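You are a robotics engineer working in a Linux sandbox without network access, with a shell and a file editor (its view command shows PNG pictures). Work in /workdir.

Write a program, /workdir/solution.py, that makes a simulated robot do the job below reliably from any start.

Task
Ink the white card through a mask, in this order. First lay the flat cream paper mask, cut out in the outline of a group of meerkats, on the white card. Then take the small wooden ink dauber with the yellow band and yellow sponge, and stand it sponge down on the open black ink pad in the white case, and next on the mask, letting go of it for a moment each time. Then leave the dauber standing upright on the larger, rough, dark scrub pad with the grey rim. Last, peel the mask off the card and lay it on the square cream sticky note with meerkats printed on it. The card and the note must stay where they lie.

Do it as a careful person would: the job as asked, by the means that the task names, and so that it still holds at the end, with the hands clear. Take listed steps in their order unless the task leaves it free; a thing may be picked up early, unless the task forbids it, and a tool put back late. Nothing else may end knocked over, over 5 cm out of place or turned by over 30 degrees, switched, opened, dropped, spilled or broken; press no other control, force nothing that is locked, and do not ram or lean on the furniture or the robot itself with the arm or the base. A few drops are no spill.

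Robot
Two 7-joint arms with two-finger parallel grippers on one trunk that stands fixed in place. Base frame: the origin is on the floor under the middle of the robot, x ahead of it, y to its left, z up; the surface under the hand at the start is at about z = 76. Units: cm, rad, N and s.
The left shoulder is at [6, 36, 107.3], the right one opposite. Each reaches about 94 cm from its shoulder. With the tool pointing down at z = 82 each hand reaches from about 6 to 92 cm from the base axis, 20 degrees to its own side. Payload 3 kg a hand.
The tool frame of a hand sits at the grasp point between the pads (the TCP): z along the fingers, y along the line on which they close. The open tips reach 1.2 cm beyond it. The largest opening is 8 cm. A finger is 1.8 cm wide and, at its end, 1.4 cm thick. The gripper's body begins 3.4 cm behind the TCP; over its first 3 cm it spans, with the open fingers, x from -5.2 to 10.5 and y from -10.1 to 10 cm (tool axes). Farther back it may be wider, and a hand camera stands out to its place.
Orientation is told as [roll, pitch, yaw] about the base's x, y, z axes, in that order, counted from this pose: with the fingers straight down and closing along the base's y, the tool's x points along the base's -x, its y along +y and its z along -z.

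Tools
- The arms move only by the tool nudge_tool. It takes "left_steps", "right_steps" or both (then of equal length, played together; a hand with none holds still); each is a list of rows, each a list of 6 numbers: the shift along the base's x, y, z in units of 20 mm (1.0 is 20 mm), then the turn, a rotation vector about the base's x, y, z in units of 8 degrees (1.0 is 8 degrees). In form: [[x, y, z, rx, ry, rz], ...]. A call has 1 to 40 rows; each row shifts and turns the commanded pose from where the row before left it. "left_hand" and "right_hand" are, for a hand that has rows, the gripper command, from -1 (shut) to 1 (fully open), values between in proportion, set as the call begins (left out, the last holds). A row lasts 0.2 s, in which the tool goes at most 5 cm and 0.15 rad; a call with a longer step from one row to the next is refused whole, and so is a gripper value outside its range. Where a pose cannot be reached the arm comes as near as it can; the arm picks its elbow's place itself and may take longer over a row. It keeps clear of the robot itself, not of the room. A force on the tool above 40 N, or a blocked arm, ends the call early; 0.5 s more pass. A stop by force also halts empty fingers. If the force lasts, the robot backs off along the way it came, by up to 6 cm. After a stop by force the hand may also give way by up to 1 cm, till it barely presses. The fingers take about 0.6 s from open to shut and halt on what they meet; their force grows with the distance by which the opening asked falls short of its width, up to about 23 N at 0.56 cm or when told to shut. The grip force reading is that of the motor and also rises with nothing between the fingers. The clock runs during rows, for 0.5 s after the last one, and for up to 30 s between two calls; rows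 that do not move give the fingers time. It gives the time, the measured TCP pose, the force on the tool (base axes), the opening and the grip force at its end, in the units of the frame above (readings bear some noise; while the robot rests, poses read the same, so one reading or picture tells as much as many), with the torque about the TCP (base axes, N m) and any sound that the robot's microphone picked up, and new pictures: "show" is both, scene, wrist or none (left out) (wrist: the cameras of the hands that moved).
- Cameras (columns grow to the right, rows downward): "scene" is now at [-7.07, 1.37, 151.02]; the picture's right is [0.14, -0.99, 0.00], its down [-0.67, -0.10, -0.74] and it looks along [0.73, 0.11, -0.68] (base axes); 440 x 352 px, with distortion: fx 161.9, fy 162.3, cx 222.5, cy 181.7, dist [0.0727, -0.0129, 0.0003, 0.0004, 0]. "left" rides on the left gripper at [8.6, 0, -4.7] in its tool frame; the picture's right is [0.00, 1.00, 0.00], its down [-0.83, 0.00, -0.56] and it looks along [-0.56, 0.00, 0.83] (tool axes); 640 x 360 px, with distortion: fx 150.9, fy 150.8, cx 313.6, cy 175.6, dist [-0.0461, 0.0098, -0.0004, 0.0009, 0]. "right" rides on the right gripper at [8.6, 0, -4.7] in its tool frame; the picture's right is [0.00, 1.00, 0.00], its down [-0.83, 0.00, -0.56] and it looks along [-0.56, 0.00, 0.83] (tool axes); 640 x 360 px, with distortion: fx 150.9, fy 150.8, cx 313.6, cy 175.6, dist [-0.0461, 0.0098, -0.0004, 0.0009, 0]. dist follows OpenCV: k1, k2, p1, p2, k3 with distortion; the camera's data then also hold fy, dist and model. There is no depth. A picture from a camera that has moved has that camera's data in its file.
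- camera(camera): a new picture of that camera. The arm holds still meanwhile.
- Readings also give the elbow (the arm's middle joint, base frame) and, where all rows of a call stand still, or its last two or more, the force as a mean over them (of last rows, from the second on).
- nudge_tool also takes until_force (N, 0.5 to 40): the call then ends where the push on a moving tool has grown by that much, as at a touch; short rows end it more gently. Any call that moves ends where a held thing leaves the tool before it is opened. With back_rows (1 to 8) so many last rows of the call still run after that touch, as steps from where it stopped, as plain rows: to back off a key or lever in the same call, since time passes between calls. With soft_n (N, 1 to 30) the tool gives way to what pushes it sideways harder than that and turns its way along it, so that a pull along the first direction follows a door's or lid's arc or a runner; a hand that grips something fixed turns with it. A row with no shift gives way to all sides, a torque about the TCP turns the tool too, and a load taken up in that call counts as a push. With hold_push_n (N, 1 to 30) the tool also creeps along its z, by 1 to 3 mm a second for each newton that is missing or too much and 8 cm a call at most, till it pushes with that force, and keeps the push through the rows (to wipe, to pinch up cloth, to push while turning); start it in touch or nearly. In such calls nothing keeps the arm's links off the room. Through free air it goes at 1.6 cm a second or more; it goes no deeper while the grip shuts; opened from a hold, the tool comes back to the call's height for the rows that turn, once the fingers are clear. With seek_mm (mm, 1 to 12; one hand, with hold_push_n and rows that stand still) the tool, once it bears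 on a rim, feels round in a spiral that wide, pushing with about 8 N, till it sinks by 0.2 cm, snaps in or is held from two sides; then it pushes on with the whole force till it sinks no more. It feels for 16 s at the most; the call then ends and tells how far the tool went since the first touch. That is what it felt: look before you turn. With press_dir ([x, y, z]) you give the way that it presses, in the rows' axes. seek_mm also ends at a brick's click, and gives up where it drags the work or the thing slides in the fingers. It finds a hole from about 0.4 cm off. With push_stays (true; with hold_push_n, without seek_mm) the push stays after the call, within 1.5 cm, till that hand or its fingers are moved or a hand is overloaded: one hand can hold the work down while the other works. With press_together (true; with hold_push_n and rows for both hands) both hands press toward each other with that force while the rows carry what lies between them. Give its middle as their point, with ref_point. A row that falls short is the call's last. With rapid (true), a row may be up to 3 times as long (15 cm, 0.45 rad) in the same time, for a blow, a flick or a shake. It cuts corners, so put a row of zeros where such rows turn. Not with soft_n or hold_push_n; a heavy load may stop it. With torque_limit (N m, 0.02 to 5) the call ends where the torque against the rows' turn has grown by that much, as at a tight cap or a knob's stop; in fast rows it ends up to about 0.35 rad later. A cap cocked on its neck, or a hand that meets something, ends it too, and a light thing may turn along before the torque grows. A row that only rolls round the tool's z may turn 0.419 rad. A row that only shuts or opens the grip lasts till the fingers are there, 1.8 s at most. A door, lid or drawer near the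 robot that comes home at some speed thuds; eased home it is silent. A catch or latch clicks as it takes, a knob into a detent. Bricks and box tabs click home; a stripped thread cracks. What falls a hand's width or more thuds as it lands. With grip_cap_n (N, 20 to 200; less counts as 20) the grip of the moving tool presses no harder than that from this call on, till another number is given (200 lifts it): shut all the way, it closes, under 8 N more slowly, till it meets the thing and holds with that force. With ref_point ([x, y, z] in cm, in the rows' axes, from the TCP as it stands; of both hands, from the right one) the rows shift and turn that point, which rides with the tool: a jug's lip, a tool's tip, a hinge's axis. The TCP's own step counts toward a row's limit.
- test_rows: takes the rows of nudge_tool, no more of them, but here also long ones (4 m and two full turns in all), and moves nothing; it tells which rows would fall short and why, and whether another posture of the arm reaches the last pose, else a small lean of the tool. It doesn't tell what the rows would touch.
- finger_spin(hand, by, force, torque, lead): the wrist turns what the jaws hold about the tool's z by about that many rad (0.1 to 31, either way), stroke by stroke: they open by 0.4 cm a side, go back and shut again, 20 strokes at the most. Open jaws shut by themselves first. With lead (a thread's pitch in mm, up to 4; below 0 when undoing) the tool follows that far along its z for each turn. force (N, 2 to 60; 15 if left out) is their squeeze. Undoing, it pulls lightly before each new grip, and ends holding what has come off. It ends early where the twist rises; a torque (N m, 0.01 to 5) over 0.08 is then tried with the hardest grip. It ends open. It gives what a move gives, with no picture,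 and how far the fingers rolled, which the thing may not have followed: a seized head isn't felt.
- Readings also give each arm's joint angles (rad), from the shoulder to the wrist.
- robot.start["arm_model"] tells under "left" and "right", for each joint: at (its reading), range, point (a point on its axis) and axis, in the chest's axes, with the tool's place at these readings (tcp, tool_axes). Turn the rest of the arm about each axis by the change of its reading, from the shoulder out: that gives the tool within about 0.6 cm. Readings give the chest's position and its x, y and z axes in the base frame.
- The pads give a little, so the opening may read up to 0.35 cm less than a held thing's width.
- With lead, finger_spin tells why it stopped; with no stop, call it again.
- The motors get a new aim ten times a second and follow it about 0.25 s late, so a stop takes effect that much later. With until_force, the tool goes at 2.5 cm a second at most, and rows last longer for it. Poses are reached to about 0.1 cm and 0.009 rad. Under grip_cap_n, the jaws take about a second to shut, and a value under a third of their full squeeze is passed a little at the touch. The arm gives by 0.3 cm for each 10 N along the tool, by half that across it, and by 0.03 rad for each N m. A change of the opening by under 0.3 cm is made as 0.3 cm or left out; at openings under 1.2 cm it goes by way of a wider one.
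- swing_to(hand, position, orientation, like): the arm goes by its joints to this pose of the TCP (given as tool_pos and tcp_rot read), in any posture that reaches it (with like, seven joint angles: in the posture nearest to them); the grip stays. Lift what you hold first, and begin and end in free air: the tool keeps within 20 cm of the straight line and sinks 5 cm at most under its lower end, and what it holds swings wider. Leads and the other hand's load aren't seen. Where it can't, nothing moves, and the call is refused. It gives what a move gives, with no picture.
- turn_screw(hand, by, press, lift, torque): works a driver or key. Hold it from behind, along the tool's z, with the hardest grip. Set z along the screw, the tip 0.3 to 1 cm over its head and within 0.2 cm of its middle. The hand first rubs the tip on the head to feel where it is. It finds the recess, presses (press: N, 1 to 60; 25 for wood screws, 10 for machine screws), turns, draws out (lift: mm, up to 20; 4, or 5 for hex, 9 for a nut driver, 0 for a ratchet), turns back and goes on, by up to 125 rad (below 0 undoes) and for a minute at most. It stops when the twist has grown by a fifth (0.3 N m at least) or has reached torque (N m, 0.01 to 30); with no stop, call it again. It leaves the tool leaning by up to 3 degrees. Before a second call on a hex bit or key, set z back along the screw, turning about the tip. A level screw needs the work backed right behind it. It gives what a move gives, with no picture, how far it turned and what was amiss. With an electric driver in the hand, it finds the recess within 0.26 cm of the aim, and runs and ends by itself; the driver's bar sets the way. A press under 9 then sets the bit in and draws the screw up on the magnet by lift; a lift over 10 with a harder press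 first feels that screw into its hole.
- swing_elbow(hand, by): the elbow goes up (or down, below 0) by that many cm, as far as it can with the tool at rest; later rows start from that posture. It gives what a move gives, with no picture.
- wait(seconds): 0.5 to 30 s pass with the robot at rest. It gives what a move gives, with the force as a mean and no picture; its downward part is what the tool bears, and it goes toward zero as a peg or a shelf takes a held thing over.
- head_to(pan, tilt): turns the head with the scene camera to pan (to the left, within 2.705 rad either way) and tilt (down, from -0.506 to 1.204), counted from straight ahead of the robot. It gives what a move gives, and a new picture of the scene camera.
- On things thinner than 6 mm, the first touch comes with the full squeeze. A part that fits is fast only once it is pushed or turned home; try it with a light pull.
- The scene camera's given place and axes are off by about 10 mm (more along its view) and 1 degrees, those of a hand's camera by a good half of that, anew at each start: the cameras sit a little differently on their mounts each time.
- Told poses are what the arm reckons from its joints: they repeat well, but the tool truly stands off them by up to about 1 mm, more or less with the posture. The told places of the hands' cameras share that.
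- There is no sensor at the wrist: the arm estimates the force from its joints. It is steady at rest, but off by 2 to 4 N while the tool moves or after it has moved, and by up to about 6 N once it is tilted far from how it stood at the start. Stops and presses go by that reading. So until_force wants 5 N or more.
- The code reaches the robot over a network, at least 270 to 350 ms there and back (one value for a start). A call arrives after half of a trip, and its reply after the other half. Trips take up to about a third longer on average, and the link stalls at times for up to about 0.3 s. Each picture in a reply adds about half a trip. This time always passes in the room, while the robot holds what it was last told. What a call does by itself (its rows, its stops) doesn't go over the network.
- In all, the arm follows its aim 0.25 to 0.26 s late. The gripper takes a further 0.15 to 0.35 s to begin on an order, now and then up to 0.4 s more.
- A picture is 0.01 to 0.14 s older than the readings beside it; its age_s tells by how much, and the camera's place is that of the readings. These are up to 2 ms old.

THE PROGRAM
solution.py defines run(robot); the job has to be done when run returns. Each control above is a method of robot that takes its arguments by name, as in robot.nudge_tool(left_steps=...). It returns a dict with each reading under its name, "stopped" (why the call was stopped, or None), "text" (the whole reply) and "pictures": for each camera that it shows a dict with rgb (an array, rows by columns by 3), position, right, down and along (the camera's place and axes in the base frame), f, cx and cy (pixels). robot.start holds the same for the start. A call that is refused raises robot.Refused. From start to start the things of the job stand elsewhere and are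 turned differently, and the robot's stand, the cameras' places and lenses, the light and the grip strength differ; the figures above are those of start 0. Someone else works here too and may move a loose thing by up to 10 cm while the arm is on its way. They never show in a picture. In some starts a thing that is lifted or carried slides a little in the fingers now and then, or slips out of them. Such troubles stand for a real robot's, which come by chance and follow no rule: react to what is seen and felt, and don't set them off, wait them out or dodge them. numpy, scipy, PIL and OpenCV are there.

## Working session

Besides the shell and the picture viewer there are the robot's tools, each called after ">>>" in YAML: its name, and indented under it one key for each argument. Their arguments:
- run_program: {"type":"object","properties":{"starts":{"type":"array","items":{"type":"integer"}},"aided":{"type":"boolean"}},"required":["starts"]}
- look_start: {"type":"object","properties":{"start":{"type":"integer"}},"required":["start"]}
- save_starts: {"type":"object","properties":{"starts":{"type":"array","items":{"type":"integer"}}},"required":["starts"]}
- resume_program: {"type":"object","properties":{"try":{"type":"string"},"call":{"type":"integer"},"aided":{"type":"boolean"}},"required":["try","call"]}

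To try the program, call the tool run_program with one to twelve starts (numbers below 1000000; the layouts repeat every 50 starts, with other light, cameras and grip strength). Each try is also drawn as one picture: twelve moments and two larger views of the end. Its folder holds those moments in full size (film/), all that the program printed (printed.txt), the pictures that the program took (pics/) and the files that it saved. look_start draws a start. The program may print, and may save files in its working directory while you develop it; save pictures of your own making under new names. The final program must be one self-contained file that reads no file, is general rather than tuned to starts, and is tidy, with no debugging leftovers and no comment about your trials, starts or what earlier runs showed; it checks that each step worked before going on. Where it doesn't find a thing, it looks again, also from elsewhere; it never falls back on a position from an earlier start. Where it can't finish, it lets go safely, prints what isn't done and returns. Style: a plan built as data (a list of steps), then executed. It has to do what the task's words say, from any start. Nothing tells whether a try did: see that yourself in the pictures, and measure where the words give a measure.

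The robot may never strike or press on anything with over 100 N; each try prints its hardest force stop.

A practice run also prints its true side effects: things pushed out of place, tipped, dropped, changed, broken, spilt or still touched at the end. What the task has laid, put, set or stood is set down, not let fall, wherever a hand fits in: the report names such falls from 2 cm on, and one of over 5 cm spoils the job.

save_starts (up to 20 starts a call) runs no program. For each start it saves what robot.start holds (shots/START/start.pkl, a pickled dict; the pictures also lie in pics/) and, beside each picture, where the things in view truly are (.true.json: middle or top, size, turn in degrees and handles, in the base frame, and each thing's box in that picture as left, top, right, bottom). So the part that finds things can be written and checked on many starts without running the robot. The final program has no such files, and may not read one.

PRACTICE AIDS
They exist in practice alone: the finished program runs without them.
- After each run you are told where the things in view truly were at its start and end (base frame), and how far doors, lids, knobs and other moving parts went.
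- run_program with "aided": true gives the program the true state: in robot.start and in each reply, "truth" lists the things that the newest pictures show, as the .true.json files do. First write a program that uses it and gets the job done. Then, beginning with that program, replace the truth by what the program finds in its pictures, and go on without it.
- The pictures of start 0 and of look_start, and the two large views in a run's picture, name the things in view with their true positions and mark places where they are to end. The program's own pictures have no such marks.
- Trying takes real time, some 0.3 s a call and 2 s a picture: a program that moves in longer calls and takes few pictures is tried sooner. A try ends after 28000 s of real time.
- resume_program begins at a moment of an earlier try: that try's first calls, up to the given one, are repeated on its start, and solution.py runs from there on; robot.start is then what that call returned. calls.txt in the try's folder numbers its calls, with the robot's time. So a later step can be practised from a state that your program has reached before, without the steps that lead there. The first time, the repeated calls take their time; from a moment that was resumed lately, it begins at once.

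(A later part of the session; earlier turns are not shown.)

>>> run_program:
  starts: [63,64,65,66,68,69,70,71,72,73]
  aided: true

```text
start 63: the program ran to its end; ended at 471 s after 237 calls; force stops 0; side effects: none; picture: runs/069_start63/film.png
truly, at the start (base frame, cm): flat meerkat mask middle [46.4, 0.0, 76.0], its own corners [[45.0, 3.4, 76.0], [45.0, -3.4, 76.0], [48.9, -1.2, 76.0], [49.1, -0.1, 76.0]], 100% lying open; white stamped card middle [60.9, 5.6, 76.3], its own corners [[55.8, 11.9, 76.3], [55.8, -0.8, 76.3], [66.0, -0.8, 76.3], [66.0, 11.9, 76.3]], 100% lying open; yellow ink dauber middle [25.4, -13.6, 78.5], turned -64.0 degrees; black ink pad middle [74.3, -16.2, 77.7], turned -84.0 degrees; stamp scrub pad middle [57.4, 29.6, 76.7], turned -178.0 degrees; stamped sticky note middle [58.8, -9.3, 76.5], its own corners [[55.0, -5.5, 76.3], [55.0, -13.1, 76.3], [62.6, -13.0, 76.8], [62.5, -5.4, 76.8]], 100% lying open; meerkat stamp middle [74.1, 9.4, 78.3], turned -87.0 degrees; large acrylic block middle [74.8, 8.9, 77.1], turned -86.0 degrees; blue cap middle [76.0, 43.0, 77.6], turned -90.0 degrees; blue ink cube middle [76.0, 43.0, 76.8], turned -90.0 degrees; cream card middle [56.5, -46.0, 76.0], its own corners [[52.5, -41.0, 76.0], [53.1, -51.4, 76.0], [60.5, -51.0, 76.0], [59.9, -40.6, 76.0]], 100% lying open; red cap middle [74.0, 50.0, 77.6], turned -90.0 degrees; grid paper pad middle [66.7, -2.1, 76.1], turned -90.0 degrees; red ink cube middle [74.0, 50.0, 76.8], turned -90.0 degrees; ink pad lid middle [74.3, -16.2, 76.7], turned -84.0 degrees; lid of the red ink pad middle [69.7, -45.0, 77.7], turned to -0.0 degrees (shut 0.0, open 170.0)
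truly, at the end (base frame, cm): flat meerkat mask middle [58.1, -9.3, 76.5], its own corners [[56.6, -5.9, 76.3], [56.9, -12.7, 76.3], [59.7, -10.3, 77.5], [59.7, -9.2, 77.4]], 100% lying open; white stamped card middle [60.8, 5.8, 76.3], its own corners [[56.0, 12.4, 76.3], [55.3, -0.2, 76.3], [65.5, -0.8, 76.3], [66.2, 11.9, 76.3]], 100% lying open; yellow ink dauber middle [57.6, 29.7, 79.9], turned -75.0 degrees; black ink pad middle [74.3, -16.1, 77.7], turned -84.0 degrees; stamp scrub pad middle [57.4, 29.6, 76.7], turned -179.0 degrees; stamped sticky note middle [58.8, -9.3, 76.5], its own corners [[55.0, -5.5, 76.3], [55.1, -13.1, 76.3], [62.6, -13.0, 76.8], [62.5, -5.4, 76.8]], 100% lying open; cream card middle [56.5, -46.0, 76.0], its own corners [[52.5, -41.0, 76.0], [53.1, -51.4, 76.0], [60.5, -51.0, 76.0], [59.9, -40.6, 76.0]], 100% lying open; blue card middle [56.0, -60.0, 76.0], its own corners [[52.7, -54.5, 76.0], [51.9, -65.0, 76.0], [59.3, -65.5, 76.0], [60.1, -55.0, 76.0]], 100% lying open; lid of the red ink pad middle [69.7, -45.0, 77.7], turned to -0.0 degrees (shut 0.0, open 170.0); red ink pad middle [70.0, -45.0, 76.7], turned -90.0 degrees; red cap middle [74.0, 50.0, 77.6], turned -90.0 degrees; blue cap middle [76.0, 43.0, 77.6], turned -90.0 degrees; red ink cube middle [74.0, 50.0, 76.8], turned -90.0 degrees; blue ink cube middle [76.0, 43.0, 76.8], turned -90.0 degrees; lid of the blue ink pad middle [69.7, -60.0, 77.7], turned to -0.0 degrees (shut 0.0, open 170.0); blue ink pad middle [70.0, -60.0, 76.7], turned -90.0 degrees
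truly, parts that move: lid of the red ink pad turns from 0 (shut) to 170 (open) degrees: -0 at the start, -0 to -0 on the way, -0 at the end; lid of the blue ink pad turns from 0 (shut) to 170 (open) degrees: -0 at the start, -0 to -0 on the way, -0 at the end

start 64: the program ran to its end; ended at 1304 s after 646 calls; force stops 0; side effects: yellow dauber tipped; picture: runs/069_start64/film.png
truly, at the start (base frame, cm): flat meerkat mask middle [41.4, 5.0, 76.0], its own corners [[40.0, 8.4, 76.0], [40.0, 1.6, 76.0], [43.9, 3.8, 76.0], [44.1, 4.9, 76.0]], 100% lying open; white stamped card middle [55.9, 10.5, 76.3], its own corners [[50.8, 16.9, 76.3], [50.8, 4.2, 76.3], [61.0, 4.2, 76.3], [61.0, 16.9, 76.3]], 100% lying open; yellow ink dauber middle [23.6, -10.3, 78.5], turned 51.0 degrees; black ink pad middle [69.3, -11.2, 77.7], turned -84.0 degrees; stamp scrub pad middle [50.9, 36.5, 76.7], turned 30.0 degrees; stamped sticky note middle [53.8, -4.3, 76.5], its own corners [[50.0, -0.5, 76.3], [50.0, -8.1, 76.3], [57.6, -8.1, 76.8], [57.5, -0.5, 76.8]], 100% lying open; ink pad lid middle [69.3, -11.2, 76.7], turned -84.0 degrees; grid paper pad middle [61.7, 2.9, 76.1], turned -90.0 degrees; meerkat stamp middle [69.1, 14.4, 78.3], turned -87.0 degrees; large acrylic block middle [69.8, 13.9, 77.1], turned -86.0 degrees; cream card middle [51.5, -41.0, 76.0], its own corners [[47.5, -36.0, 76.0], [48.1, -46.4, 76.0], [55.5, -46.1, 76.0], [54.9, -35.6, 76.0]], 100% lying open; lid of the red ink pad middle [64.7, -40.0, 77.7], turned to -0.0 degrees (shut 0.0, open 170.0); red ink pad middle [65.0, -40.0, 76.7], turned -90.0 degrees; blue cap middle [71.0, 48.0, 77.6], turned -90.0 degrees; blue ink cube middle [71.0, 48.0, 76.8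], turned -90.0 degrees; small acrylic block middle [87.0, 25.0, 76.8], turned -95.0 degrees
truly, at the end (base frame, cm): flat meerkat mask middle [55.0, 9.5, 76.4], its own corners [[53.7, 13.0, 76.4], [53.4, 6.2, 76.4], [56.7, 8.2, 77.0], [56.8, 9.3, 77.1]], 100% lying open; white stamped card middle [56.0, 10.7, 76.3], its own corners [[51.2, 17.3, 76.3], [50.6, 4.6, 76.3], [60.8, 4.1, 76.3], [61.4, 16.8, 76.3]], 100% lying open; yellow ink dauber middle [56.5, 33.8, 77.9], turned 4.0 degrees; black ink pad middle [69.4, -11.0, 77.7], turned -84.0 degrees; stamp scrub pad middle [50.9, 36.5, 76.7], turned 31.0 degrees; stamped sticky note middle [53.8, -4.3, 76.5], its own corners [[50.0, -0.5, 76.3], [50.1, -8.1, 76.3], [57.6, -8.0, 76.8], [57.5, -0.4, 76.8]], 100% lying open; cream card middle [51.5, -41.0, 76.0], its own corners [[47.5, -36.0, 76.0], [48.1, -46.4, 76.0], [55.5, -46.1, 76.0], [54.9, -35.6, 76.0]], 100% lying open; blue card middle [51.0, -55.0, 76.0], its own corners [[47.7, -49.5, 76.0], [46.9, -60.0, 76.0], [54.3, -60.5, 76.0], [55.0, -50.0, 76.0]], 100% lying open; lid of the red ink pad middle [64.7, -40.0, 77.7], turned to -0.0 degrees (shut 0.0, open 170.0); red ink pad middle [65.0, -40.0, 76.7], turned -90.0 degrees; lid of the blue ink pad middle [64.7, -55.0, 77.7], turned to -0.0 degrees (shut 0.0, open 170.0); blue ink pad middle [65.0, -55.0, 76.7], turned -90.0 degrees; blue cap middle [71.0, 48.0, 77.6], turned -90.0 degrees; blue ink cube middle [71.0, 48.0, 76.8], turned -90.0 degrees; red cap middle [69.0, 55.0, 77.6], turned -90.0 degrees; red ink cube middle [69.0, 55.0, 76.8], turned -90.0 degrees
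truly, parts that move: lid of the red ink pad turns from 0 (shut) to 170 (open) degrees: -0 at the start, -0 to -0 on the way, -0 at the end; lid of the blue ink pad turns from 0 (shut) to 170 (open) degrees: -0 at the start, -0 to -0 on the way, -0 at the end
stand the dauber on the mask: the dauber slipped out of the fingers
leave the dauber on the scrub pad: the dauber slipped out of the fingers
leave the dauber on the scrub pad: the dauber slipped out of the fingers
leave the dauber on the scrub pad: the left hand was stopped in row 1 (left hand): the held thing left the tool; the commanded pose is now the measured one
leave the dauber on the scrub pad: the fingers do not get round the dauber
leave the dauber on the scrub pad: the fingers do not get round the dauber
leave the dauber on the scrub pad: the fingers do not get round the dauber
leave the dauber on the scrub pad: the fingers do not get round the dauber
leave the dauber on the scrub pad: the fingers do not get round the dauber
leave the dauber on the scrub pad: the fingers do not get round the dauber
leave the dauber on the scrub pad: the fingers do not get round the dauber
Not done: leave the dauber on the scrub pad; lay the mask on the sticky note

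start 65: the program ran to its end; ended at 769 s after 395 calls; force stops 2, the hardest at 44 N; side effects: none; picture: runs/069_start65/film.png
truly, at the start (base frame, cm): flat meerkat mask middle [41.4, -5.0, 76.0], its own corners [[40.0, -1.6, 76.0], [40.0, -8.4, 76.0], [43.9, -6.2, 76.0], [44.1, -5.1, 76.0]], 100% lying open; white stamped card middle [55.9, 0.5, 76.3], its own corners [[50.8, 6.9, 76.3], [50.8, -5.8, 76.3], [61.0, -5.8, 76.3], [61.0, 6.9, 76.3]], 100% lying open; yellow ink dauber middle [38.6, -39.5, 78.5], turned -46.0 degrees; black ink pad middle [69.3, -21.2, 77.7], turned -84.0 degrees; stamp scrub pad middle [44.2, 29.9, 76.7], turned 103.0 degrees; stamped sticky note middle [53.8, -14.3, 76.5], its own corners [[50.0, -10.5, 76.3], [50.0, -18.1, 76.3], [57.6, -18.1, 76.8], [57.5, -10.5, 76.8]], 100% lying open; ink pad lid middle [69.3, -21.2, 76.7], turned -84.0 degrees; grid paper pad middle [61.7, -7.1, 76.1], turned -90.0 degrees; meerkat stamp middle [69.1, 4.4, 78.3], turned -87.0 degrees; cream card middle [51.5, -51.0, 76.0], its own corners [[47.5, -46.0, 76.0], [48.1, -56.4, 76.0], [55.5, -56.1, 76.0], [54.9, -45.6, 76.0]], 100% lying open; lid of the red ink pad middle [64.7, -50.0, 77.7], turned to -0.0 degrees (shut 0.0, open 170.0); large acrylic block middle [69.8, 3.9, 77.1], turned -86.0 degrees; red ink pad middle [65.0, -50.0, 76.7], turned -90.0 degrees
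truly, at the end (base frame, cm): flat meerkat mask middle [53.1, -13.3, 76.5], its own corners [[51.6, -10.0, 76.3], [52.0, -16.7, 76.3], [54.5, -14.3, 77.5], [54.5, -13.2, 77.4]], 100% lying open; white stamped card middle [58.2, 3.2, 76.3], its own corners [[52.5, 9.0, 76.3], [53.8, -3.7, 76.3], [63.9, -2.7, 76.3], [62.6, 10.0, 76.3]], 100% lying open; yellow ink dauber middle [44.2, 30.2, 79.9], turned 41.0 degrees; black ink pad middle [69.3, -20.5, 77.7], turned -84.0 degrees; stamp scrub pad middle [44.2, 29.9, 76.7], turned 103.0 degrees; stamped sticky note middle [53.9, -13.1, 76.5], its own corners [[50.1, -9.3, 76.3], [50.1, -16.9, 76.3], [57.6, -17.0, 76.8], [57.6, -9.4, 76.8]], 100% lying open; cream card middle [51.5, -51.0, 76.0], its own corners [[47.5, -46.0, 76.0], [48.1, -56.4, 76.0], [55.5, -56.1, 76.0], [54.9, -45.6, 76.0]], 100% lying open; lid of the red ink pad middle [64.7, -50.0, 77.7], turned to -0.0 degrees (shut 0.0, open 170.0); red ink pad middle [65.0, -50.0, 76.7], turned -90.0 degrees; red cap middle [69.0, 45.0, 77.6], turned -90.0 degrees; red ink cube middle [69.0, 45.0, 76.8], turned -90.0 degrees; blue cap middle [71.0, 38.0, 77.6], turned -90.0 degrees; blue ink cube middle [71.0, 38.0, 76.8], turned -90.0 degrees; blue card middle [51.0, -65.0, 76.0], its own corners [[47.7, -59.5, 76.0], [46.9, -70.0, 76.0], [54.3, -70.5, 76.0], [55.0, -60.0, 76.0]], 100% lying open; ink pad lid middle [69.3, -20.5, 76.7], turned -84.0 degrees; stamping press middle [60.5, 65.0, 77.3], turned -90.0 degrees
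truly, parts that move: lid of the red ink pad turns from 0 (shut) to 170 (open) degrees: -0 at the start, -0 to -0 on the way, -0 at the end; lid of the blue ink pad turns from 0 (shut) to 170 (open) degrees: -0 at the start, -0 to -0 on the way, -0 at the end; lid of the stamping press turns from 0 (shut) to 112 (open) degrees: 112 at the start, 112 to 112 on the way, 112 at the end
stand the dauber on the mask: the right hand was stopped in row 2 (right hand): the force on the tool passed its limit at 41 N (the readings are from after the stop) (hand on the other arm); the commanded pose is now the measured one
stand the dauber on the mask: the right hand was stopped in row 2 (left hand): the force on the tool passed its limit at 44 N (the readings are from after the stop) (hand on the other arm); the commanded pose is now the measured one
stand the dauber on the mask: the dauber does not stand on the mask

start 66: the program ran to its end; ended at 656 s after 326 calls; force stops 0; side effects: none; picture: runs/069_start66/film.png
truly, at the start (base frame, cm): flat meerkat mask middle [41.4, 0.0, 76.0], its own corners [[40.0, 3.4, 76.0], [40.0, -3.4, 76.0], [43.9, -1.2, 76.0], [44.1, -0.1, 76.0]], 100% lying open; white stamped card middle [55.9, 5.6, 76.3], its own corners [[50.8, 11.9, 76.3], [50.8, -0.8, 76.3], [61.0, -0.8, 76.3], [61.0, 11.9, 76.3]], 100% lying open; yellow ink dauber middle [33.1, -10.8, 78.5], turned -74.0 degrees; black ink pad middle [69.3, -16.2, 77.7], turned -84.0 degrees; stamp scrub pad middle [40.8, 28.4, 76.7], turned 86.0 degrees; stamped sticky note middle [53.8, -9.3, 76.5], its own corners [[50.0, -5.5, 76.3], [50.0, -13.1, 76.3], [57.6, -13.0, 76.8], [57.5, -5.4, 76.8]], 100% lying open; lid of the red ink pad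 middle [64.7, -45.0, 77.7], turned to -0.0 degrees (shut 0.0, open 170.0); red ink pad middle [65.0, -45.0, 76.7], turned -90.0 degrees; ink pad lid middle [69.3, -16.2, 76.7], turned -84.0 degrees; cream card middle [51.5, -46.0, 76.0], its own corners [[47.5, -41.0, 76.0], [48.1, -51.4, 76.0], [55.5, -51.0, 76.0], [54.9, -40.6, 76.0]], 100% lying open; meerkat stamp middle [69.1, 9.4, 78.3], turned -87.0 degrees; large acrylic block middle [69.8, 8.9, 77.1], turned -86.0 degrees; wooden sun stamp middle [82.5, -42.0, 77.2], turned -86.0 degrees; blue cap middle [71.0, 43.0, 77.6], turned -90.0 degrees; grid paper pad middle [61.7, -2.1, 76.1], turned -90.0 degrees; blue ink cube middle [71.0, 43.0, 76.8], turned -90.0 degrees
truly, at the end (base frame, cm): flat meerkat mask middle [53.2, -9.5, 76.5], its own corners [[51.7, -6.2, 76.3], [52.1, -13.0, 76.3], [54.7, -10.6, 77.6], [54.6, -9.5, 77.5]], 100% lying open; white stamped card middle [56.1, 5.5, 76.3], its own corners [[51.0, 11.8, 76.3], [51.1, -0.9, 76.3], [61.2, -0.8, 76.3], [61.2, 11.9, 76.3]], 100% lying open; yellow ink dauber middle [32.1, 32.9, 79.9], turned 176.0 degrees; black ink pad middle [69.3, -16.2, 77.7], turned -84.0 degrees; stamp scrub pad middle [32.7, 32.8, 76.7], turned 85.0 degrees; stamped sticky note middle [53.8, -9.3, 76.3], its own corners [[50.0, -5.5, 76.3], [50.0, -13.1, 76.3], [57.6, -13.1, 76.3], [57.5, -5.5, 76.3]], 100% lying open; cream card middle [51.5, -46.0, 76.0], its own corners [[47.5, -41.0, 76.0], [48.1, -51.4, 76.0], [55.5, -51.0, 76.0], [54.9, -40.6, 76.0]], 100% lying open; lid of the red ink pad middle [64.7, -45.0, 77.7], turned to -0.0 degrees (shut 0.0, open 170.0); red ink pad middle [65.0, -45.0, 76.7], turned -90.0 degrees; blue card middle [51.0, -60.0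, 76.0], its own corners [[47.7, -54.5, 76.0], [46.9, -65.0, 76.0], [54.3, -65.5, 76.0], [55.1, -55.0, 76.0]], 100% lying open; blue cap middle [71.0, 43.0, 77.6], turned -90.0 degrees; red cap middle [69.0, 50.0, 77.6], turned -90.0 degrees; blue ink cube middle [71.0, 43.0, 76.8], turned -90.0 degrees; red ink cube middle [69.0, 50.0, 76.8], turned -90.0 degrees; lid of the blue ink pad middle [64.7, -60.0, 77.7], turned to -0.0 degrees (shut 0.0, open 170.0); blue ink pad middle [65.0, -60.0, 76.7], turned -90.0 degrees
truly, parts that move: lid of the red ink pad turns from 0 (shut) to 170 (open) degrees: -0 at the start, -0 to -0 on the way, -0 at the end; lid of the blue ink pad turns from 0 (shut) to 170 (open) degrees: -0 at the start, -0 to -0 on the way, -0 at the end
leave the dauber on the scrub pad: the dauber slipped out of the fingers
leave the dauber on the scrub pad: the dauber slipped out of the fingers

start 68: the program ran to its end; ended at 455 s after 238 calls; force stops 0; side effects: none; picture: runs/069_start68/film.png
truly, at the start (base frame, cm): flat meerkat mask middle [41.4, -5.0, 76.0], its own corners [[40.0, -1.6, 76.0], [40.0, -8.4, 76.0], [43.9, -6.2, 76.0], [44.1, -5.1, 76.0]], 100% lying open; white stamped card middle [55.9, 0.5, 76.3], its own corners [[50.8, 6.9, 76.3], [50.8, -5.8, 76.3], [61.0, -5.8, 76.3], [61.0, 6.9, 76.3]], 100% lying open; yellow ink dauber middle [22.2, -3.9, 78.5], turned 123.0 degrees; black ink pad middle [69.3, -21.2, 77.7], turned -84.0 degrees; stamp scrub pad middle [34.1, 21.8, 76.7], turned -61.0 degrees; stamped sticky note middle [53.8, -14.3, 76.5], its own corners [[50.0, -10.5, 76.3], [50.0, -18.1, 76.3], [57.6, -18.1, 76.8], [57.5, -10.5, 76.8]], 100% lying open; ink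 pad lid middle [69.3, -21.2, 76.7], turned -84.0 degrees; blue cap middle [71.0, 38.0, 77.6], turned -90.0 degrees; blue ink cube middle [71.0, 38.0, 76.8], turned -90.0 degrees; grid paper pad middle [61.7, -7.1, 76.1], turned -90.0 degrees; meerkat stamp middle [69.1, 4.4, 78.3], turned -87.0 degrees; cream card middle [51.5, -51.0, 76.0], its own corners [[47.5, -46.0, 76.0], [48.1, -56.4, 76.0], [55.5, -56.1, 76.0], [54.9, -45.6, 76.0]], 100% lying open; red cap middle [69.0, 45.0, 77.6], turned -90.0 degrees; lid of the red ink pad middle [64.7, -50.0, 77.7], turned to -0.0 degrees (shut 0.0, open 170.0); large acrylic block middle [69.8, 3.9, 77.1], turned -86.0 degrees; red ink cube middle [69.0, 45.0, 76.8], turned -90.0 degrees
truly, at the end (base frame, cm): flat meerkat mask middle [53.2, -14.5, 76.5], its own corners [[51.8, -11.1, 76.3], [52.1, -17.9, 76.3], [54.4, -15.6, 77.6], [54.3, -14.5, 77.5]], 100% lying open; white stamped card middle [56.3, 0.5, 76.3], its own corners [[51.1, 6.8, 76.3], [51.3, -5.9, 76.3], [61.5, -5.8, 76.3], [61.3, 6.9, 76.3]], 100% lying open; yellow ink dauber middle [33.9, 22.1, 79.9], turned 118.0 degrees; black ink pad middle [69.3, -21.2, 77.7], turned -84.0 degrees; stamp scrub pad middle [34.1, 21.8, 76.7], turned -61.0 degrees; stamped sticky note middle [53.8, -14.3, 76.3], its own corners [[50.0, -10.5, 76.3], [50.1, -18.1, 76.3], [57.6, -18.1, 76.3], [57.6, -10.5, 76.3]], 100% lying open; cream card middle [51.5, -51.0, 76.0], its own corners [[47.5, -46.0, 76.0], [48.1, -56.4, 76.0], [55.5, -56.1, 76.0], [54.9, -45.6, 76.0]], 100% lying open; lid of the red ink pad middle [64.7, -50.0, 77.7], turned to -0.0 degrees (shut 0.0, open 170.0); red ink pad middle [65.0, -50.0, 76.7], turned -90.0 degrees; red cap middle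 [69.0, 45.0, 77.6], turned -90.0 degrees; red ink cube middle [69.0, 45.0, 76.8], turned -90.0 degrees; blue cap middle [71.0, 38.0, 77.6], turned -90.0 degrees; blue card middle [51.0, -65.0, 76.0], its own corners [[47.7, -59.5, 76.0], [46.9, -70.0, 76.0], [54.3, -70.5, 76.0], [55.0, -60.0, 76.0]], 100% lying open; blue ink cube middle [71.0, 38.0, 76.8], turned -90.0 degrees; ink pad lid middle [69.3, -21.2, 76.7], turned -84.0 degrees; stamping press middle [60.5, 65.0, 77.3], turned -90.0 degrees
truly, parts that move: lid of the red ink pad turns from 0 (shut) to 170 (open) degrees: -0 at the start, -0 to -0 on the way, -0 at the end; lid of the stamping press turns from 0 (shut) to 112 (open) degrees: 112 at the start, 112 to 112 on the way, 112 at the end; lid of the blue ink pad turns from 0 (shut) to 170 (open) degrees: -0 at the start, -0 to -0 on the way, -0 at the end

start 69: the program ran to its end; ended at 545 s after 285 calls; force stops 0; side effects: none; picture: runs/069_start69/film.png
truly, at the start (base frame, cm): flat meerkat mask middle [46.4, -5.0, 76.0], its own corners [[45.0, -1.6, 76.0], [45.0, -8.4, 76.0], [48.9, -6.2, 76.0], [49.1, -5.1, 76.0]], 100% lying open; white stamped card middle [60.9, 0.6, 76.3], its own corners [[55.8, 6.9, 76.3], [55.8, -5.8, 76.3], [66.0, -5.8, 76.3], [66.0, 6.9, 76.3]], 100% lying open; yellow ink dauber middle [45.9, -17.4, 78.5], turned 59.0 degrees; black ink pad middle [74.3, -21.2, 77.7], turned -84.0 degrees; stamp scrub pad middle [33.6, 31.1, 76.7], turned -99.0 degrees; stamped sticky note middle [58.8, -14.3, 76.5], its own corners [[55.0, -10.5, 76.3], [55.0, -18.1, 76.3], [62.6, -18.0, 76.8], [62.5, -10.4, 76.8]], 100% lying open; meerkat stamp middle [74.1, 4.4, 78.3], turned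 -87.0 degrees; large acrylic block middle [74.8, 3.9, 77.1], turned -86.0 degrees; grid paper pad middle [66.7, -7.1, 76.1], turned -90.0 degrees; blue cap middle [76.0, 38.0, 77.6], turned -90.0 degrees; blue ink cube middle [76.0, 38.0, 76.8], turned -90.0 degrees; cream card middle [56.5, -51.0, 76.0], its own corners [[52.5, -46.0, 76.0], [53.1, -56.4, 76.0], [60.5, -56.0, 76.0], [59.9, -45.6, 76.0]], 100% lying open; small acrylic block middle [92.0, 15.0, 76.8], turned -95.0 degrees; ink pad lid middle [74.3, -21.2, 76.7], turned -84.0 degrees; red cap middle [74.0, 45.0, 77.6], turned -90.0 degrees; red ink cube middle [74.0, 45.0, 76.8], turned -90.0 degrees
truly, at the end (base frame, cm): flat meerkat mask middle [58.1, -14.4, 76.5], its own corners [[56.4, -11.1, 76.3], [57.0, -17.9, 76.3], [59.5, -15.4, 77.5], [59.4, -14.3, 77.5]], 100% lying open; white stamped card middle [61.1, 0.6, 76.3], its own corners [[56.1, 7.0, 76.3], [56.0, -5.7, 76.3], [66.2, -5.8, 76.3], [66.2, 6.9, 76.3]], 100% lying open; yellow ink dauber middle [33.5, 31.3, 79.9], turned -36.0 degrees; black ink pad middle [74.3, -21.2, 77.7], turned -84.0 degrees; stamp scrub pad middle [33.6, 31.1, 76.7], turned -99.0 degrees; stamped sticky note middle [58.8, -14.3, 76.5], its own corners [[55.0, -10.5, 76.3], [55.1, -18.1, 76.3], [62.6, -18.0, 76.8], [62.5, -10.4, 76.8]], 100% lying open; cream card middle [56.5, -51.0, 76.0], its own corners [[52.5, -46.0, 76.0], [53.1, -56.4, 76.0], [60.5, -56.0, 76.0], [59.9, -45.6, 76.0]], 100% lying open; disc magnet middle [59.0, 58.6, 77.4], turned -90.0 degrees; lid of the red ink pad middle [69.7, -50.0, 77.7], turned to -0.0 degrees (shut 0.0, open 170.0); red ink pad middle [70.0, -50.0, 76.7], turned -90.0 degrees; blue card middle [56.0,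 -65.0, 76.0], its own corners [[52.7, -59.5, 76.0], [51.9, -70.0, 76.0], [59.3, -70.5, 76.0], [60.1, -60.0, 76.0]], 100% lying open; red cap middle [74.0, 45.0, 77.6], turned -90.0 degrees; red ink cube middle [74.0, 45.0, 76.8], turned -90.0 degrees; blue cap middle [76.0, 38.0, 77.6], turned -90.0 degrees; blue ink cube middle [76.0, 38.0, 76.8], turned -90.0 degrees; stamping press middle [65.5, 65.0, 77.3], turned -90.0 degrees
truly, parts that move: lid of the red ink pad turns from 0 (shut) to 170 (open) degrees: -0 at the start, -0 to -0 on the way, -0 at the end; lid of the blue ink pad turns from 0 (shut) to 170 (open) degrees: -0 at the start, -0 to -0 on the way, -0 at the end

start 70: the program ran to its end; ended at 979 s after 504 calls; force stops 6, the hardest at 46 N; side effects: none; picture: runs/069_start70/film.png
truly, at the start (base frame, cm): flat meerkat mask middle [46.4, -5.0, 76.0], its own corners [[45.0, -1.6, 76.0], [45.0, -8.4, 76.0], [48.9, -6.2, 76.0], [49.1, -5.1, 76.0]], 100% lying open; white stamped card middle [60.9, 0.5, 76.3], its own corners [[55.8, 6.9, 76.3], [55.8, -5.8, 76.3], [66.0, -5.8, 76.3], [66.0, 6.9, 76.3]], 100% lying open; yellow ink dauber middle [37.3, -14.0, 78.5], turned -57.0 degrees; black ink pad middle [74.3, -21.2, 77.7], turned -84.0 degrees; stamp scrub pad middle [38.7, 15.6, 76.7], turned -66.0 degrees; stamped sticky note middle [58.8, -14.3, 76.5], its own corners [[55.0, -10.5, 76.3], [55.0, -18.1, 76.3], [62.6, -18.1, 76.8], [62.5, -10.5, 76.8]], 100% lying open; meerkat stamp middle [74.1, 4.4, 78.3], turned -87.0 degrees; cream card middle [56.5, -51.0, 76.0], its own corners [[52.5, -46.0, 76.0], [53.1, -56.4, 76.0], [60.5, -56.1, 76.0], [59.9, -45.6, 76.0]], 100% lying open;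 large acrylic block middle [74.8, 3.9, 77.1], turned -86.0 degrees; ink pad lid middle [74.3, -21.2, 76.7], turned -84.0 degrees; blue cap middle [76.0, 38.0, 77.6], turned -90.0 degrees; blue ink cube middle [76.0, 38.0, 76.8], turned -90.0 degrees; grid paper pad middle [66.7, -7.1, 76.1], turned -90.0 degrees; lid of the red ink pad middle [69.7, -50.0, 77.7], turned to -0.0 degrees (shut 0.0, open 170.0); red ink pad middle [70.0, -50.0, 76.7], turned -90.0 degrees; red cap middle [74.0, 45.0, 77.6], turned -90.0 degrees
truly, at the end (base frame, cm): flat meerkat mask middle [58.7, -12.2, 76.4], its own corners [[57.3, -8.9, 76.3], [57.5, -15.6, 76.3], [59.7, -13.5, 77.0], [59.6, -12.4, 77.2]], 100% lying open; white stamped card middle [63.5, 4.1, 76.3], its own corners [[56.9, 9.0, 76.3], [60.2, -3.3, 76.3], [70.0, -0.7, 76.3], [66.7, 11.6, 76.3]], 100% lying open; yellow ink dauber middle [38.5, 15.1, 79.9], turned -82.0 degrees; black ink pad middle [74.4, -19.4, 77.7], turned -85.0 degrees; stamp scrub pad middle [38.7, 15.6, 76.7], turned -66.0 degrees; stamped sticky note middle [58.8, -12.5, 76.3], its own corners [[55.0, -8.7, 76.3], [55.0, -16.3, 76.3], [62.5, -16.4, 76.3], [62.6, -8.8, 76.3]], 100% lying open; cream card middle [56.5, -51.0, 76.0], its own corners [[52.5, -46.0, 76.0], [53.1, -56.4, 76.0], [60.5, -56.1, 76.0], [59.9, -45.6, 76.0]], 100% lying open; lid of the red ink pad middle [69.7, -50.0, 77.7], turned to -0.0 degrees (shut 0.0, open 170.0); red ink pad middle [70.0, -50.0, 76.7], turned -90.0 degrees; blue card middle [56.0, -65.0, 76.0], its own corners [[52.7, -59.5, 76.0], [51.9, -70.0, 76.0], [59.3, -70.5, 76.0], [60.0, -60.0, 76.0]], 100% lying open; red cap middle [74.0, 45.0, 77.6], turned -90.0 degrees; red ink cube middle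 [74.0, 45.0, 76.8], turned -90.0 degrees; blue cap middle [76.0, 38.0, 77.6], turned -90.0 degrees; blue ink cube middle [76.0, 38.0, 76.8], turned -90.0 degrees; stamping press middle [65.5, 65.0, 77.3], turned -90.0 degrees; ink pad lid middle [74.3, -19.5, 76.7], turned -85.0 degrees
truly, parts that move: lid of the red ink pad turns from 0 (shut) to 170 (open) degrees: -0 at the start, -0 to -0 on the way, -0 at the end; lid of the blue ink pad turns from 0 (shut) to 170 (open) degrees: -0 at the start, -0 to -0 on the way, -0 at the end
make room round the mask: the dauber slipped out of the fingers
stand the dauber on the mask: the right hand was stopped in row 12 (right hand): the force on the tool passed its limit at 43 N (the readings are from after the stop) (hand on the other arm); the commanded pose is now the measured one
stand the dauber on the mask: the right hand was stopped in row 12 (right hand): the force on the tool passed its limit at 46 N (the readings are from after the stop) (hand on the other arm); the commanded pose is now the measured one
stand the dauber on the mask: the right hand was stopped in row 2 (right hand): the force on the tool passed its limit at 46 N (the readings are from after the stop) (hand on the other arm); the commanded pose is now the measured one
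stand the dauber on the mask: the right hand was stopped in row 4 (right hand): the force on the tool passed its limit at 46 N (the readings are from after the stop) (hand on the other arm); the commanded pose is now the measured one
stand the dauber on the mask: the right hand was stopped in row 2 (right hand): the force on the tool passed its limit at 44 N (the readings are from after the stop) (hand on the other arm); the commanded pose is now the measured one
stand the dauber on the mask: the right hand was stopped in row 2 (right hand): the force on the tool passed its limit at 40 N (the readings are from after the stop) (hand on the other arm); the commanded pose is now the measured one
leave the dauber on the scrub pad: the dauber slipped out of the fingers

start 71: the program ran to its end; ended at 494 s after 263 calls; force stops 0; side effects: none; picture: runs/069_start71/film.png
truly, at the start (base frame, cm): flat meerkat mask middle [46.4, 5.0, 76.0], its own corners [[45.0, 8.4, 76.0], [45.0, 1.6, 76.0], [48.9, 3.8, 76.0], [49.1, 4.9, 76.0]], 100% lying open; white stamped card middle [60.9, 10.5, 76.3], its own corners [[55.8, 16.9, 76.3], [55.8, 4.2, 76.3], [66.0, 4.2, 76.3], [66.0, 16.9, 76.3]], 100% lying open; yellow ink dauber middle [34.8, -1.4, 78.5], turned 15.0 degrees; black ink pad middle [74.3, -11.2, 77.7], turned -84.0 degrees; stamp scrub pad middle [39.5, 40.0, 76.7], turned -17.0 degrees; stamped sticky note middle [58.8, -4.3, 76.5], its own corners [[55.0, -0.5, 76.3], [55.0, -8.1, 76.3], [62.6, -8.1, 76.8], [62.5, -0.5, 76.8]], 100% lying open; cream card middle [56.5, -41.0, 76.0], its own corners [[52.5, -36.0, 76.0], [53.1, -46.4, 76.0], [60.5, -46.1, 76.0], [59.9, -35.6, 76.0]], 100% lying open; ink pad lid middle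 [74.3, -11.2, 76.7], turned -84.0 degrees; grid paper pad middle [66.7, 2.9, 76.1], turned -90.0 degrees; lid of the red ink pad middle [69.7, -40.0, 77.7], turned to -0.0 degrees (shut 0.0, open 170.0); meerkat stamp middle [74.1, 14.4, 78.3], turned -87.0 degrees; red ink pad middle [70.0, -40.0, 76.7], turned -90.0 degrees; large acrylic block middle [74.8, 13.9, 77.1], turned -86.0 degrees
truly, at the end (base frame, cm): flat meerkat mask middle [58.4, -4.3, 76.5], its own corners [[57.0, -0.9, 76.3], [57.2, -7.7, 76.3], [59.5, -5.4, 77.6], [59.4, -4.3, 77.5]], 100% lying open; white stamped card middle [61.2, 10.5, 76.3], its own corners [[56.0, 16.8, 76.3], [56.2, 4.1, 76.3], [66.3, 4.3, 76.3], [66.2, 17.0, 76.3]], 100% lying open; yellow ink dauber middle [39.7, 40.2, 79.9], turned 14.0 degrees; black ink pad middle [74.4, -11.1, 77.7], turned -84.0 degrees; stamp scrub pad middle [39.5, 40.0, 76.7], turned -17.0 degrees; stamped sticky note middle [58.8, -4.3, 76.3], its own corners [[55.0, -0.5, 76.3], [55.1, -8.1, 76.3], [62.6, -8.0, 76.3], [62.6, -0.4, 76.3]], 100% lying open; cream card middle [56.5, -41.0, 76.0], its own corners [[52.5, -36.0, 76.0], [53.1, -46.4, 76.0], [60.5, -46.1, 76.0], [59.9, -35.6, 76.0]], 100% lying open; blue card middle [56.0, -55.0, 76.0], its own corners [[52.7, -49.5, 76.0], [51.9, -60.0, 76.0], [59.3, -60.5, 76.0], [60.0, -50.0, 76.0]], 100% lying open; lid of the red ink pad middle [69.7, -40.0, 77.7], turned to -0.0 degrees (shut 0.0, open 170.0); red ink pad middle [70.0, -40.0, 76.7], turned -90.0 degrees; lid of the blue ink pad middle [69.7, -55.0, 77.7], turned to -0.0 degrees (shut 0.0, open 170.0); blue ink pad middle [70.0, -55.0, 76.7], turned -90.0 degrees; blue cap middle [76.0, 48.0, 77.6], turned -90.0 degrees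; pink card middle [56.5, -69.5, 76.0], its own corners [[52.6, -64.4, 76.0], [53.0, -74.9, 76.0], [60.4, -74.6, 76.0], [60.0, -64.1, 76.0]], 100% lying open; blue ink cube middle [76.0, 48.0, 76.8], turned -90.0 degrees; red cap middle [74.0, 55.0, 77.6], turned -90.0 degrees
truly, parts that move: lid of the red ink pad turns from 0 (shut) to 170 (open) degrees: -0 at the start, -0 to -0 on the way, -0 at the end; lid of the blue ink pad turns from 0 (shut) to 170 (open) degrees: -0 at the start, -0 to -0 on the way, -0 at the end

start 72: the program ran to its end; ended at 451 s after 231 calls; force stops 0; side effects: none; picture: runs/069_start72/film.png
truly, at the start (base frame, cm): flat meerkat mask middle [41.4, -5.0, 76.0], its own corners [[40.0, -1.6, 76.0], [40.0, -8.4, 76.0], [43.9, -6.2, 76.0], [44.1, -5.1, 76.0]], 100% lying open; white stamped card middle [55.9, 0.5, 76.3], its own corners [[50.8, 6.9, 76.3], [50.8, -5.8, 76.3], [61.0, -5.8, 76.3], [61.0, 6.9, 76.3]], 100% lying open; yellow ink dauber middle [39.0, -39.5, 78.5], turned 119.0 degrees; black ink pad middle [69.3, -21.2, 77.7], turned -84.0 degrees; stamp scrub pad middle [33.6, 15.5, 76.7], turned 69.0 degrees; stamped sticky note middle [53.8, -14.3, 76.5], its own corners [[50.0, -10.5, 76.3], [50.0, -18.1, 76.3], [57.6, -18.1, 76.8], [57.5, -10.5, 76.8]], 100% lying open; meerkat stamp middle [69.1, 4.4, 78.3], turned -87.0 degrees; large acrylic block middle [69.8, 3.9, 77.1], turned -86.0 degrees; grid paper pad middle [61.7, -7.1, 76.1], turned -90.0 degrees; ink pad lid middle [69.3, -21.2, 76.7], turned -84.0 degrees; cream card middle [51.5, -51.0, 76.0], its own corners [[47.5, -46.0, 76.0], [48.1, -56.4, 76.0], [55.5, -56.1, 76.0], [54.9, -45.6, 76.0]], 100%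 lying open; lid of the red ink pad middle [64.7, -50.0, 77.7], turned to -0.0 degrees (shut 0.0, open 170.0); red ink pad middle [65.0, -50.0, 76.7], turned -90.0 degrees; blue cap middle [71.0, 38.0, 77.6], turned -90.0 degrees; blue ink cube middle [71.0, 38.0, 76.8], turned -90.0 degrees; small acrylic block middle [87.0, 15.0, 76.8], turned -95.0 degrees
truly, at the end (base frame, cm): flat meerkat mask middle [53.2, -14.4, 76.5], its own corners [[51.9, -11.0, 76.3], [52.0, -17.8, 76.3], [54.5, -15.6, 77.5], [54.5, -14.5, 77.4]], 100% lying open; white stamped card middle [56.2, 0.6, 76.3], its own corners [[51.1, 6.9, 76.3], [51.1, -5.8, 76.3], [61.3, -5.7, 76.3], [61.2, 7.0, 76.3]], 100% lying open; yellow ink dauber middle [33.5, 15.7, 79.9], turned 119.0 degrees; black ink pad middle [69.3, -21.1, 77.7], turned -84.0 degrees; stamp scrub pad middle [33.6, 15.5, 76.7], turned 69.0 degrees; stamped sticky note middle [53.8, -14.3, 76.3], its own corners [[50.0, -10.5, 76.3], [50.1, -18.1, 76.3], [57.6, -18.0, 76.3], [57.6, -10.4, 76.3]], 100% lying open; cream card middle [51.5, -51.0, 76.0], its own corners [[47.5, -46.0, 76.0], [48.1, -56.4, 76.0], [55.5, -56.1, 76.0], [54.9, -45.6, 76.0]], 100% lying open; lid of the red ink pad middle [64.7, -50.0, 77.7], turned to -0.0 degrees (shut 0.0, open 170.0); red ink pad middle [65.0, -50.0, 76.7], turned -90.0 degrees; red cap middle [69.0, 45.0, 77.6], turned -90.0 degrees; red ink cube middle [69.0, 45.0, 76.8], turned -90.0 degrees; blue cap middle [71.0, 38.0, 77.6], turned -90.0 degrees; blue card middle [51.0, -65.0, 76.0], its own corners [[47.7, -59.5, 76.0], [46.9, -70.0, 76.0], [54.3, -70.5, 76.0], [55.0, -60.0, 76.0]], 100% lying open; blue ink cube middle [71.0, 38.0, 76.8], turned -90.0 degrees; ink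 pad lid middle [69.3, -21.1, 76.7], turned -84.0 degrees; stamping press middle [60.5, 65.0, 77.3], turned -90.0 degrees
truly, parts that move: lid of the red ink pad turns from 0 (shut) to 170 (open) degrees: -0 at the start, -0 to -0 on the way, -0 at the end; lid of the blue ink pad turns from 0 (shut) to 170 (open) degrees: -0 at the start, -0 to -0 on the way, -0 at the end

start 73: the program ran to its end; ended at 510 s after 264 calls; force stops 0; side effects: none; picture: runs/069_start73/film.png
truly, at the start (base frame, cm): flat meerkat mask middle [46.4, -5.0, 76.0], its own corners [[45.0, -1.6, 76.0], [45.0, -8.4, 76.0], [48.9, -6.2, 76.0], [49.1, -5.1, 76.0]], 100% lying open; white stamped card middle [60.9, 0.5, 76.3], its own corners [[55.8, 6.9, 76.3], [55.8, -5.8, 76.3], [66.0, -5.8, 76.3], [66.0, 6.9, 76.3]], 100% lying open; yellow ink dauber middle [34.5, -18.1, 78.5], turned 111.0 degrees; black ink pad middle [74.3, -21.2, 77.7], turned -84.0 degrees; stamp scrub pad middle [55.5, 25.1, 76.7], turned 177.0 degrees; stamped sticky note middle [58.8, -14.3, 76.5], its own corners [[55.0, -10.5, 76.3], [55.0, -18.1, 76.3], [62.6, -18.1, 76.8], [62.5, -10.5, 76.8]], 100% lying open; meerkat stamp middle [74.1, 4.4, 78.3], turned -87.0 degrees; blue cap middle [76.0, 38.0, 77.6], turned -90.0 degrees; large acrylic block middle [74.8, 3.9, 77.1], turned -86.0 degrees; ink pad lid middle [74.3, -21.2, 76.7], turned -84.0 degrees; grid paper pad middle [66.7, -7.1, 76.1], turned -90.0 degrees; blue ink cube middle [76.0, 38.0, 76.8], turned -90.0 degrees; cream card middle [56.5, -51.0, 76.0], its own corners [[52.5, -46.0, 76.0], [53.1, -56.4, 76.0], [60.5, -56.1, 76.0], [59.9, -45.6, 76.0]], 100% lying open; red cap middle [74.0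, 45.0, 77.6], turned -90.0 degrees; red ink cube middle [74.0, 45.0, 76.8], turned -90.0 degrees; lid of the red ink pad middle [69.7, -50.0, 77.7], turned to -0.0 degrees (shut 0.0, open 170.0)
truly, at the end (base frame, cm): flat meerkat mask middle [58.3, -14.3, 76.5], its own corners [[57.0, -10.9, 76.3], [57.1, -17.6, 76.3], [59.7, -15.5, 77.4], [59.6, -14.4, 77.5]], 100% lying open; white stamped card middle [61.0, 0.6, 76.3], its own corners [[56.0, 7.0, 76.3], [55.9, -5.7, 76.3], [66.1, -5.7, 76.3], [66.2, 7.0, 76.3]], 100% lying open; yellow ink dauber middle [55.7, 25.2, 79.9], turned 116.0 degrees; black ink pad middle [74.3, -21.2, 77.7], turned -84.0 degrees; stamp scrub pad middle [55.5, 25.1, 76.7], turned 177.0 degrees; stamped sticky note middle [58.8, -14.3, 76.3], its own corners [[55.0, -10.5, 76.3], [55.1, -18.1, 76.3], [62.6, -18.0, 76.3], [62.6, -10.4, 76.3]], 100% lying open; cream card middle [56.5, -51.0, 76.0], its own corners [[52.5, -46.0, 76.0], [53.1, -56.4, 76.0], [60.5, -56.1, 76.0], [59.9, -45.6, 76.0]], 100% lying open; disc magnet middle [56.3, 58.6, 77.4], turned -90.0 degrees; lid of the red ink pad middle [69.7, -50.0, 77.7], turned to -0.0 degrees (shut 0.0, open 170.0); red ink pad middle [70.0, -50.0, 76.7], turned -90.0 degrees; blue card middle [56.0, -65.0, 76.0], its own corners [[52.7, -59.5, 76.0], [51.9, -70.0, 76.0], [59.3, -70.5, 76.0], [60.0, -60.0, 76.0]], 100% lying open; red cap middle [74.0, 45.0, 77.6], turned -90.0 degrees; red ink cube middle [74.0, 45.0, 76.8], turned -90.0 degrees; blue cap middle [76.0, 38.0, 77.6], turned -90.0 degrees; blue ink cube middle [76.0, 38.0, 76.8], turned -90.0 degrees; stamping press middle [65.5, 65.0, 77.3], turned -90.0 degrees
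truly, parts that move: lid of the red ink pad turns from 0 (shut) to 170 (open) degrees: -0 at the start, -0 to -0 on the way, -0 at the end; lid of the blue ink pad turns from 0 (shut) to 170 (open) degrees: -0 at the start, -0 to -0 on the way, -0 at the end
```

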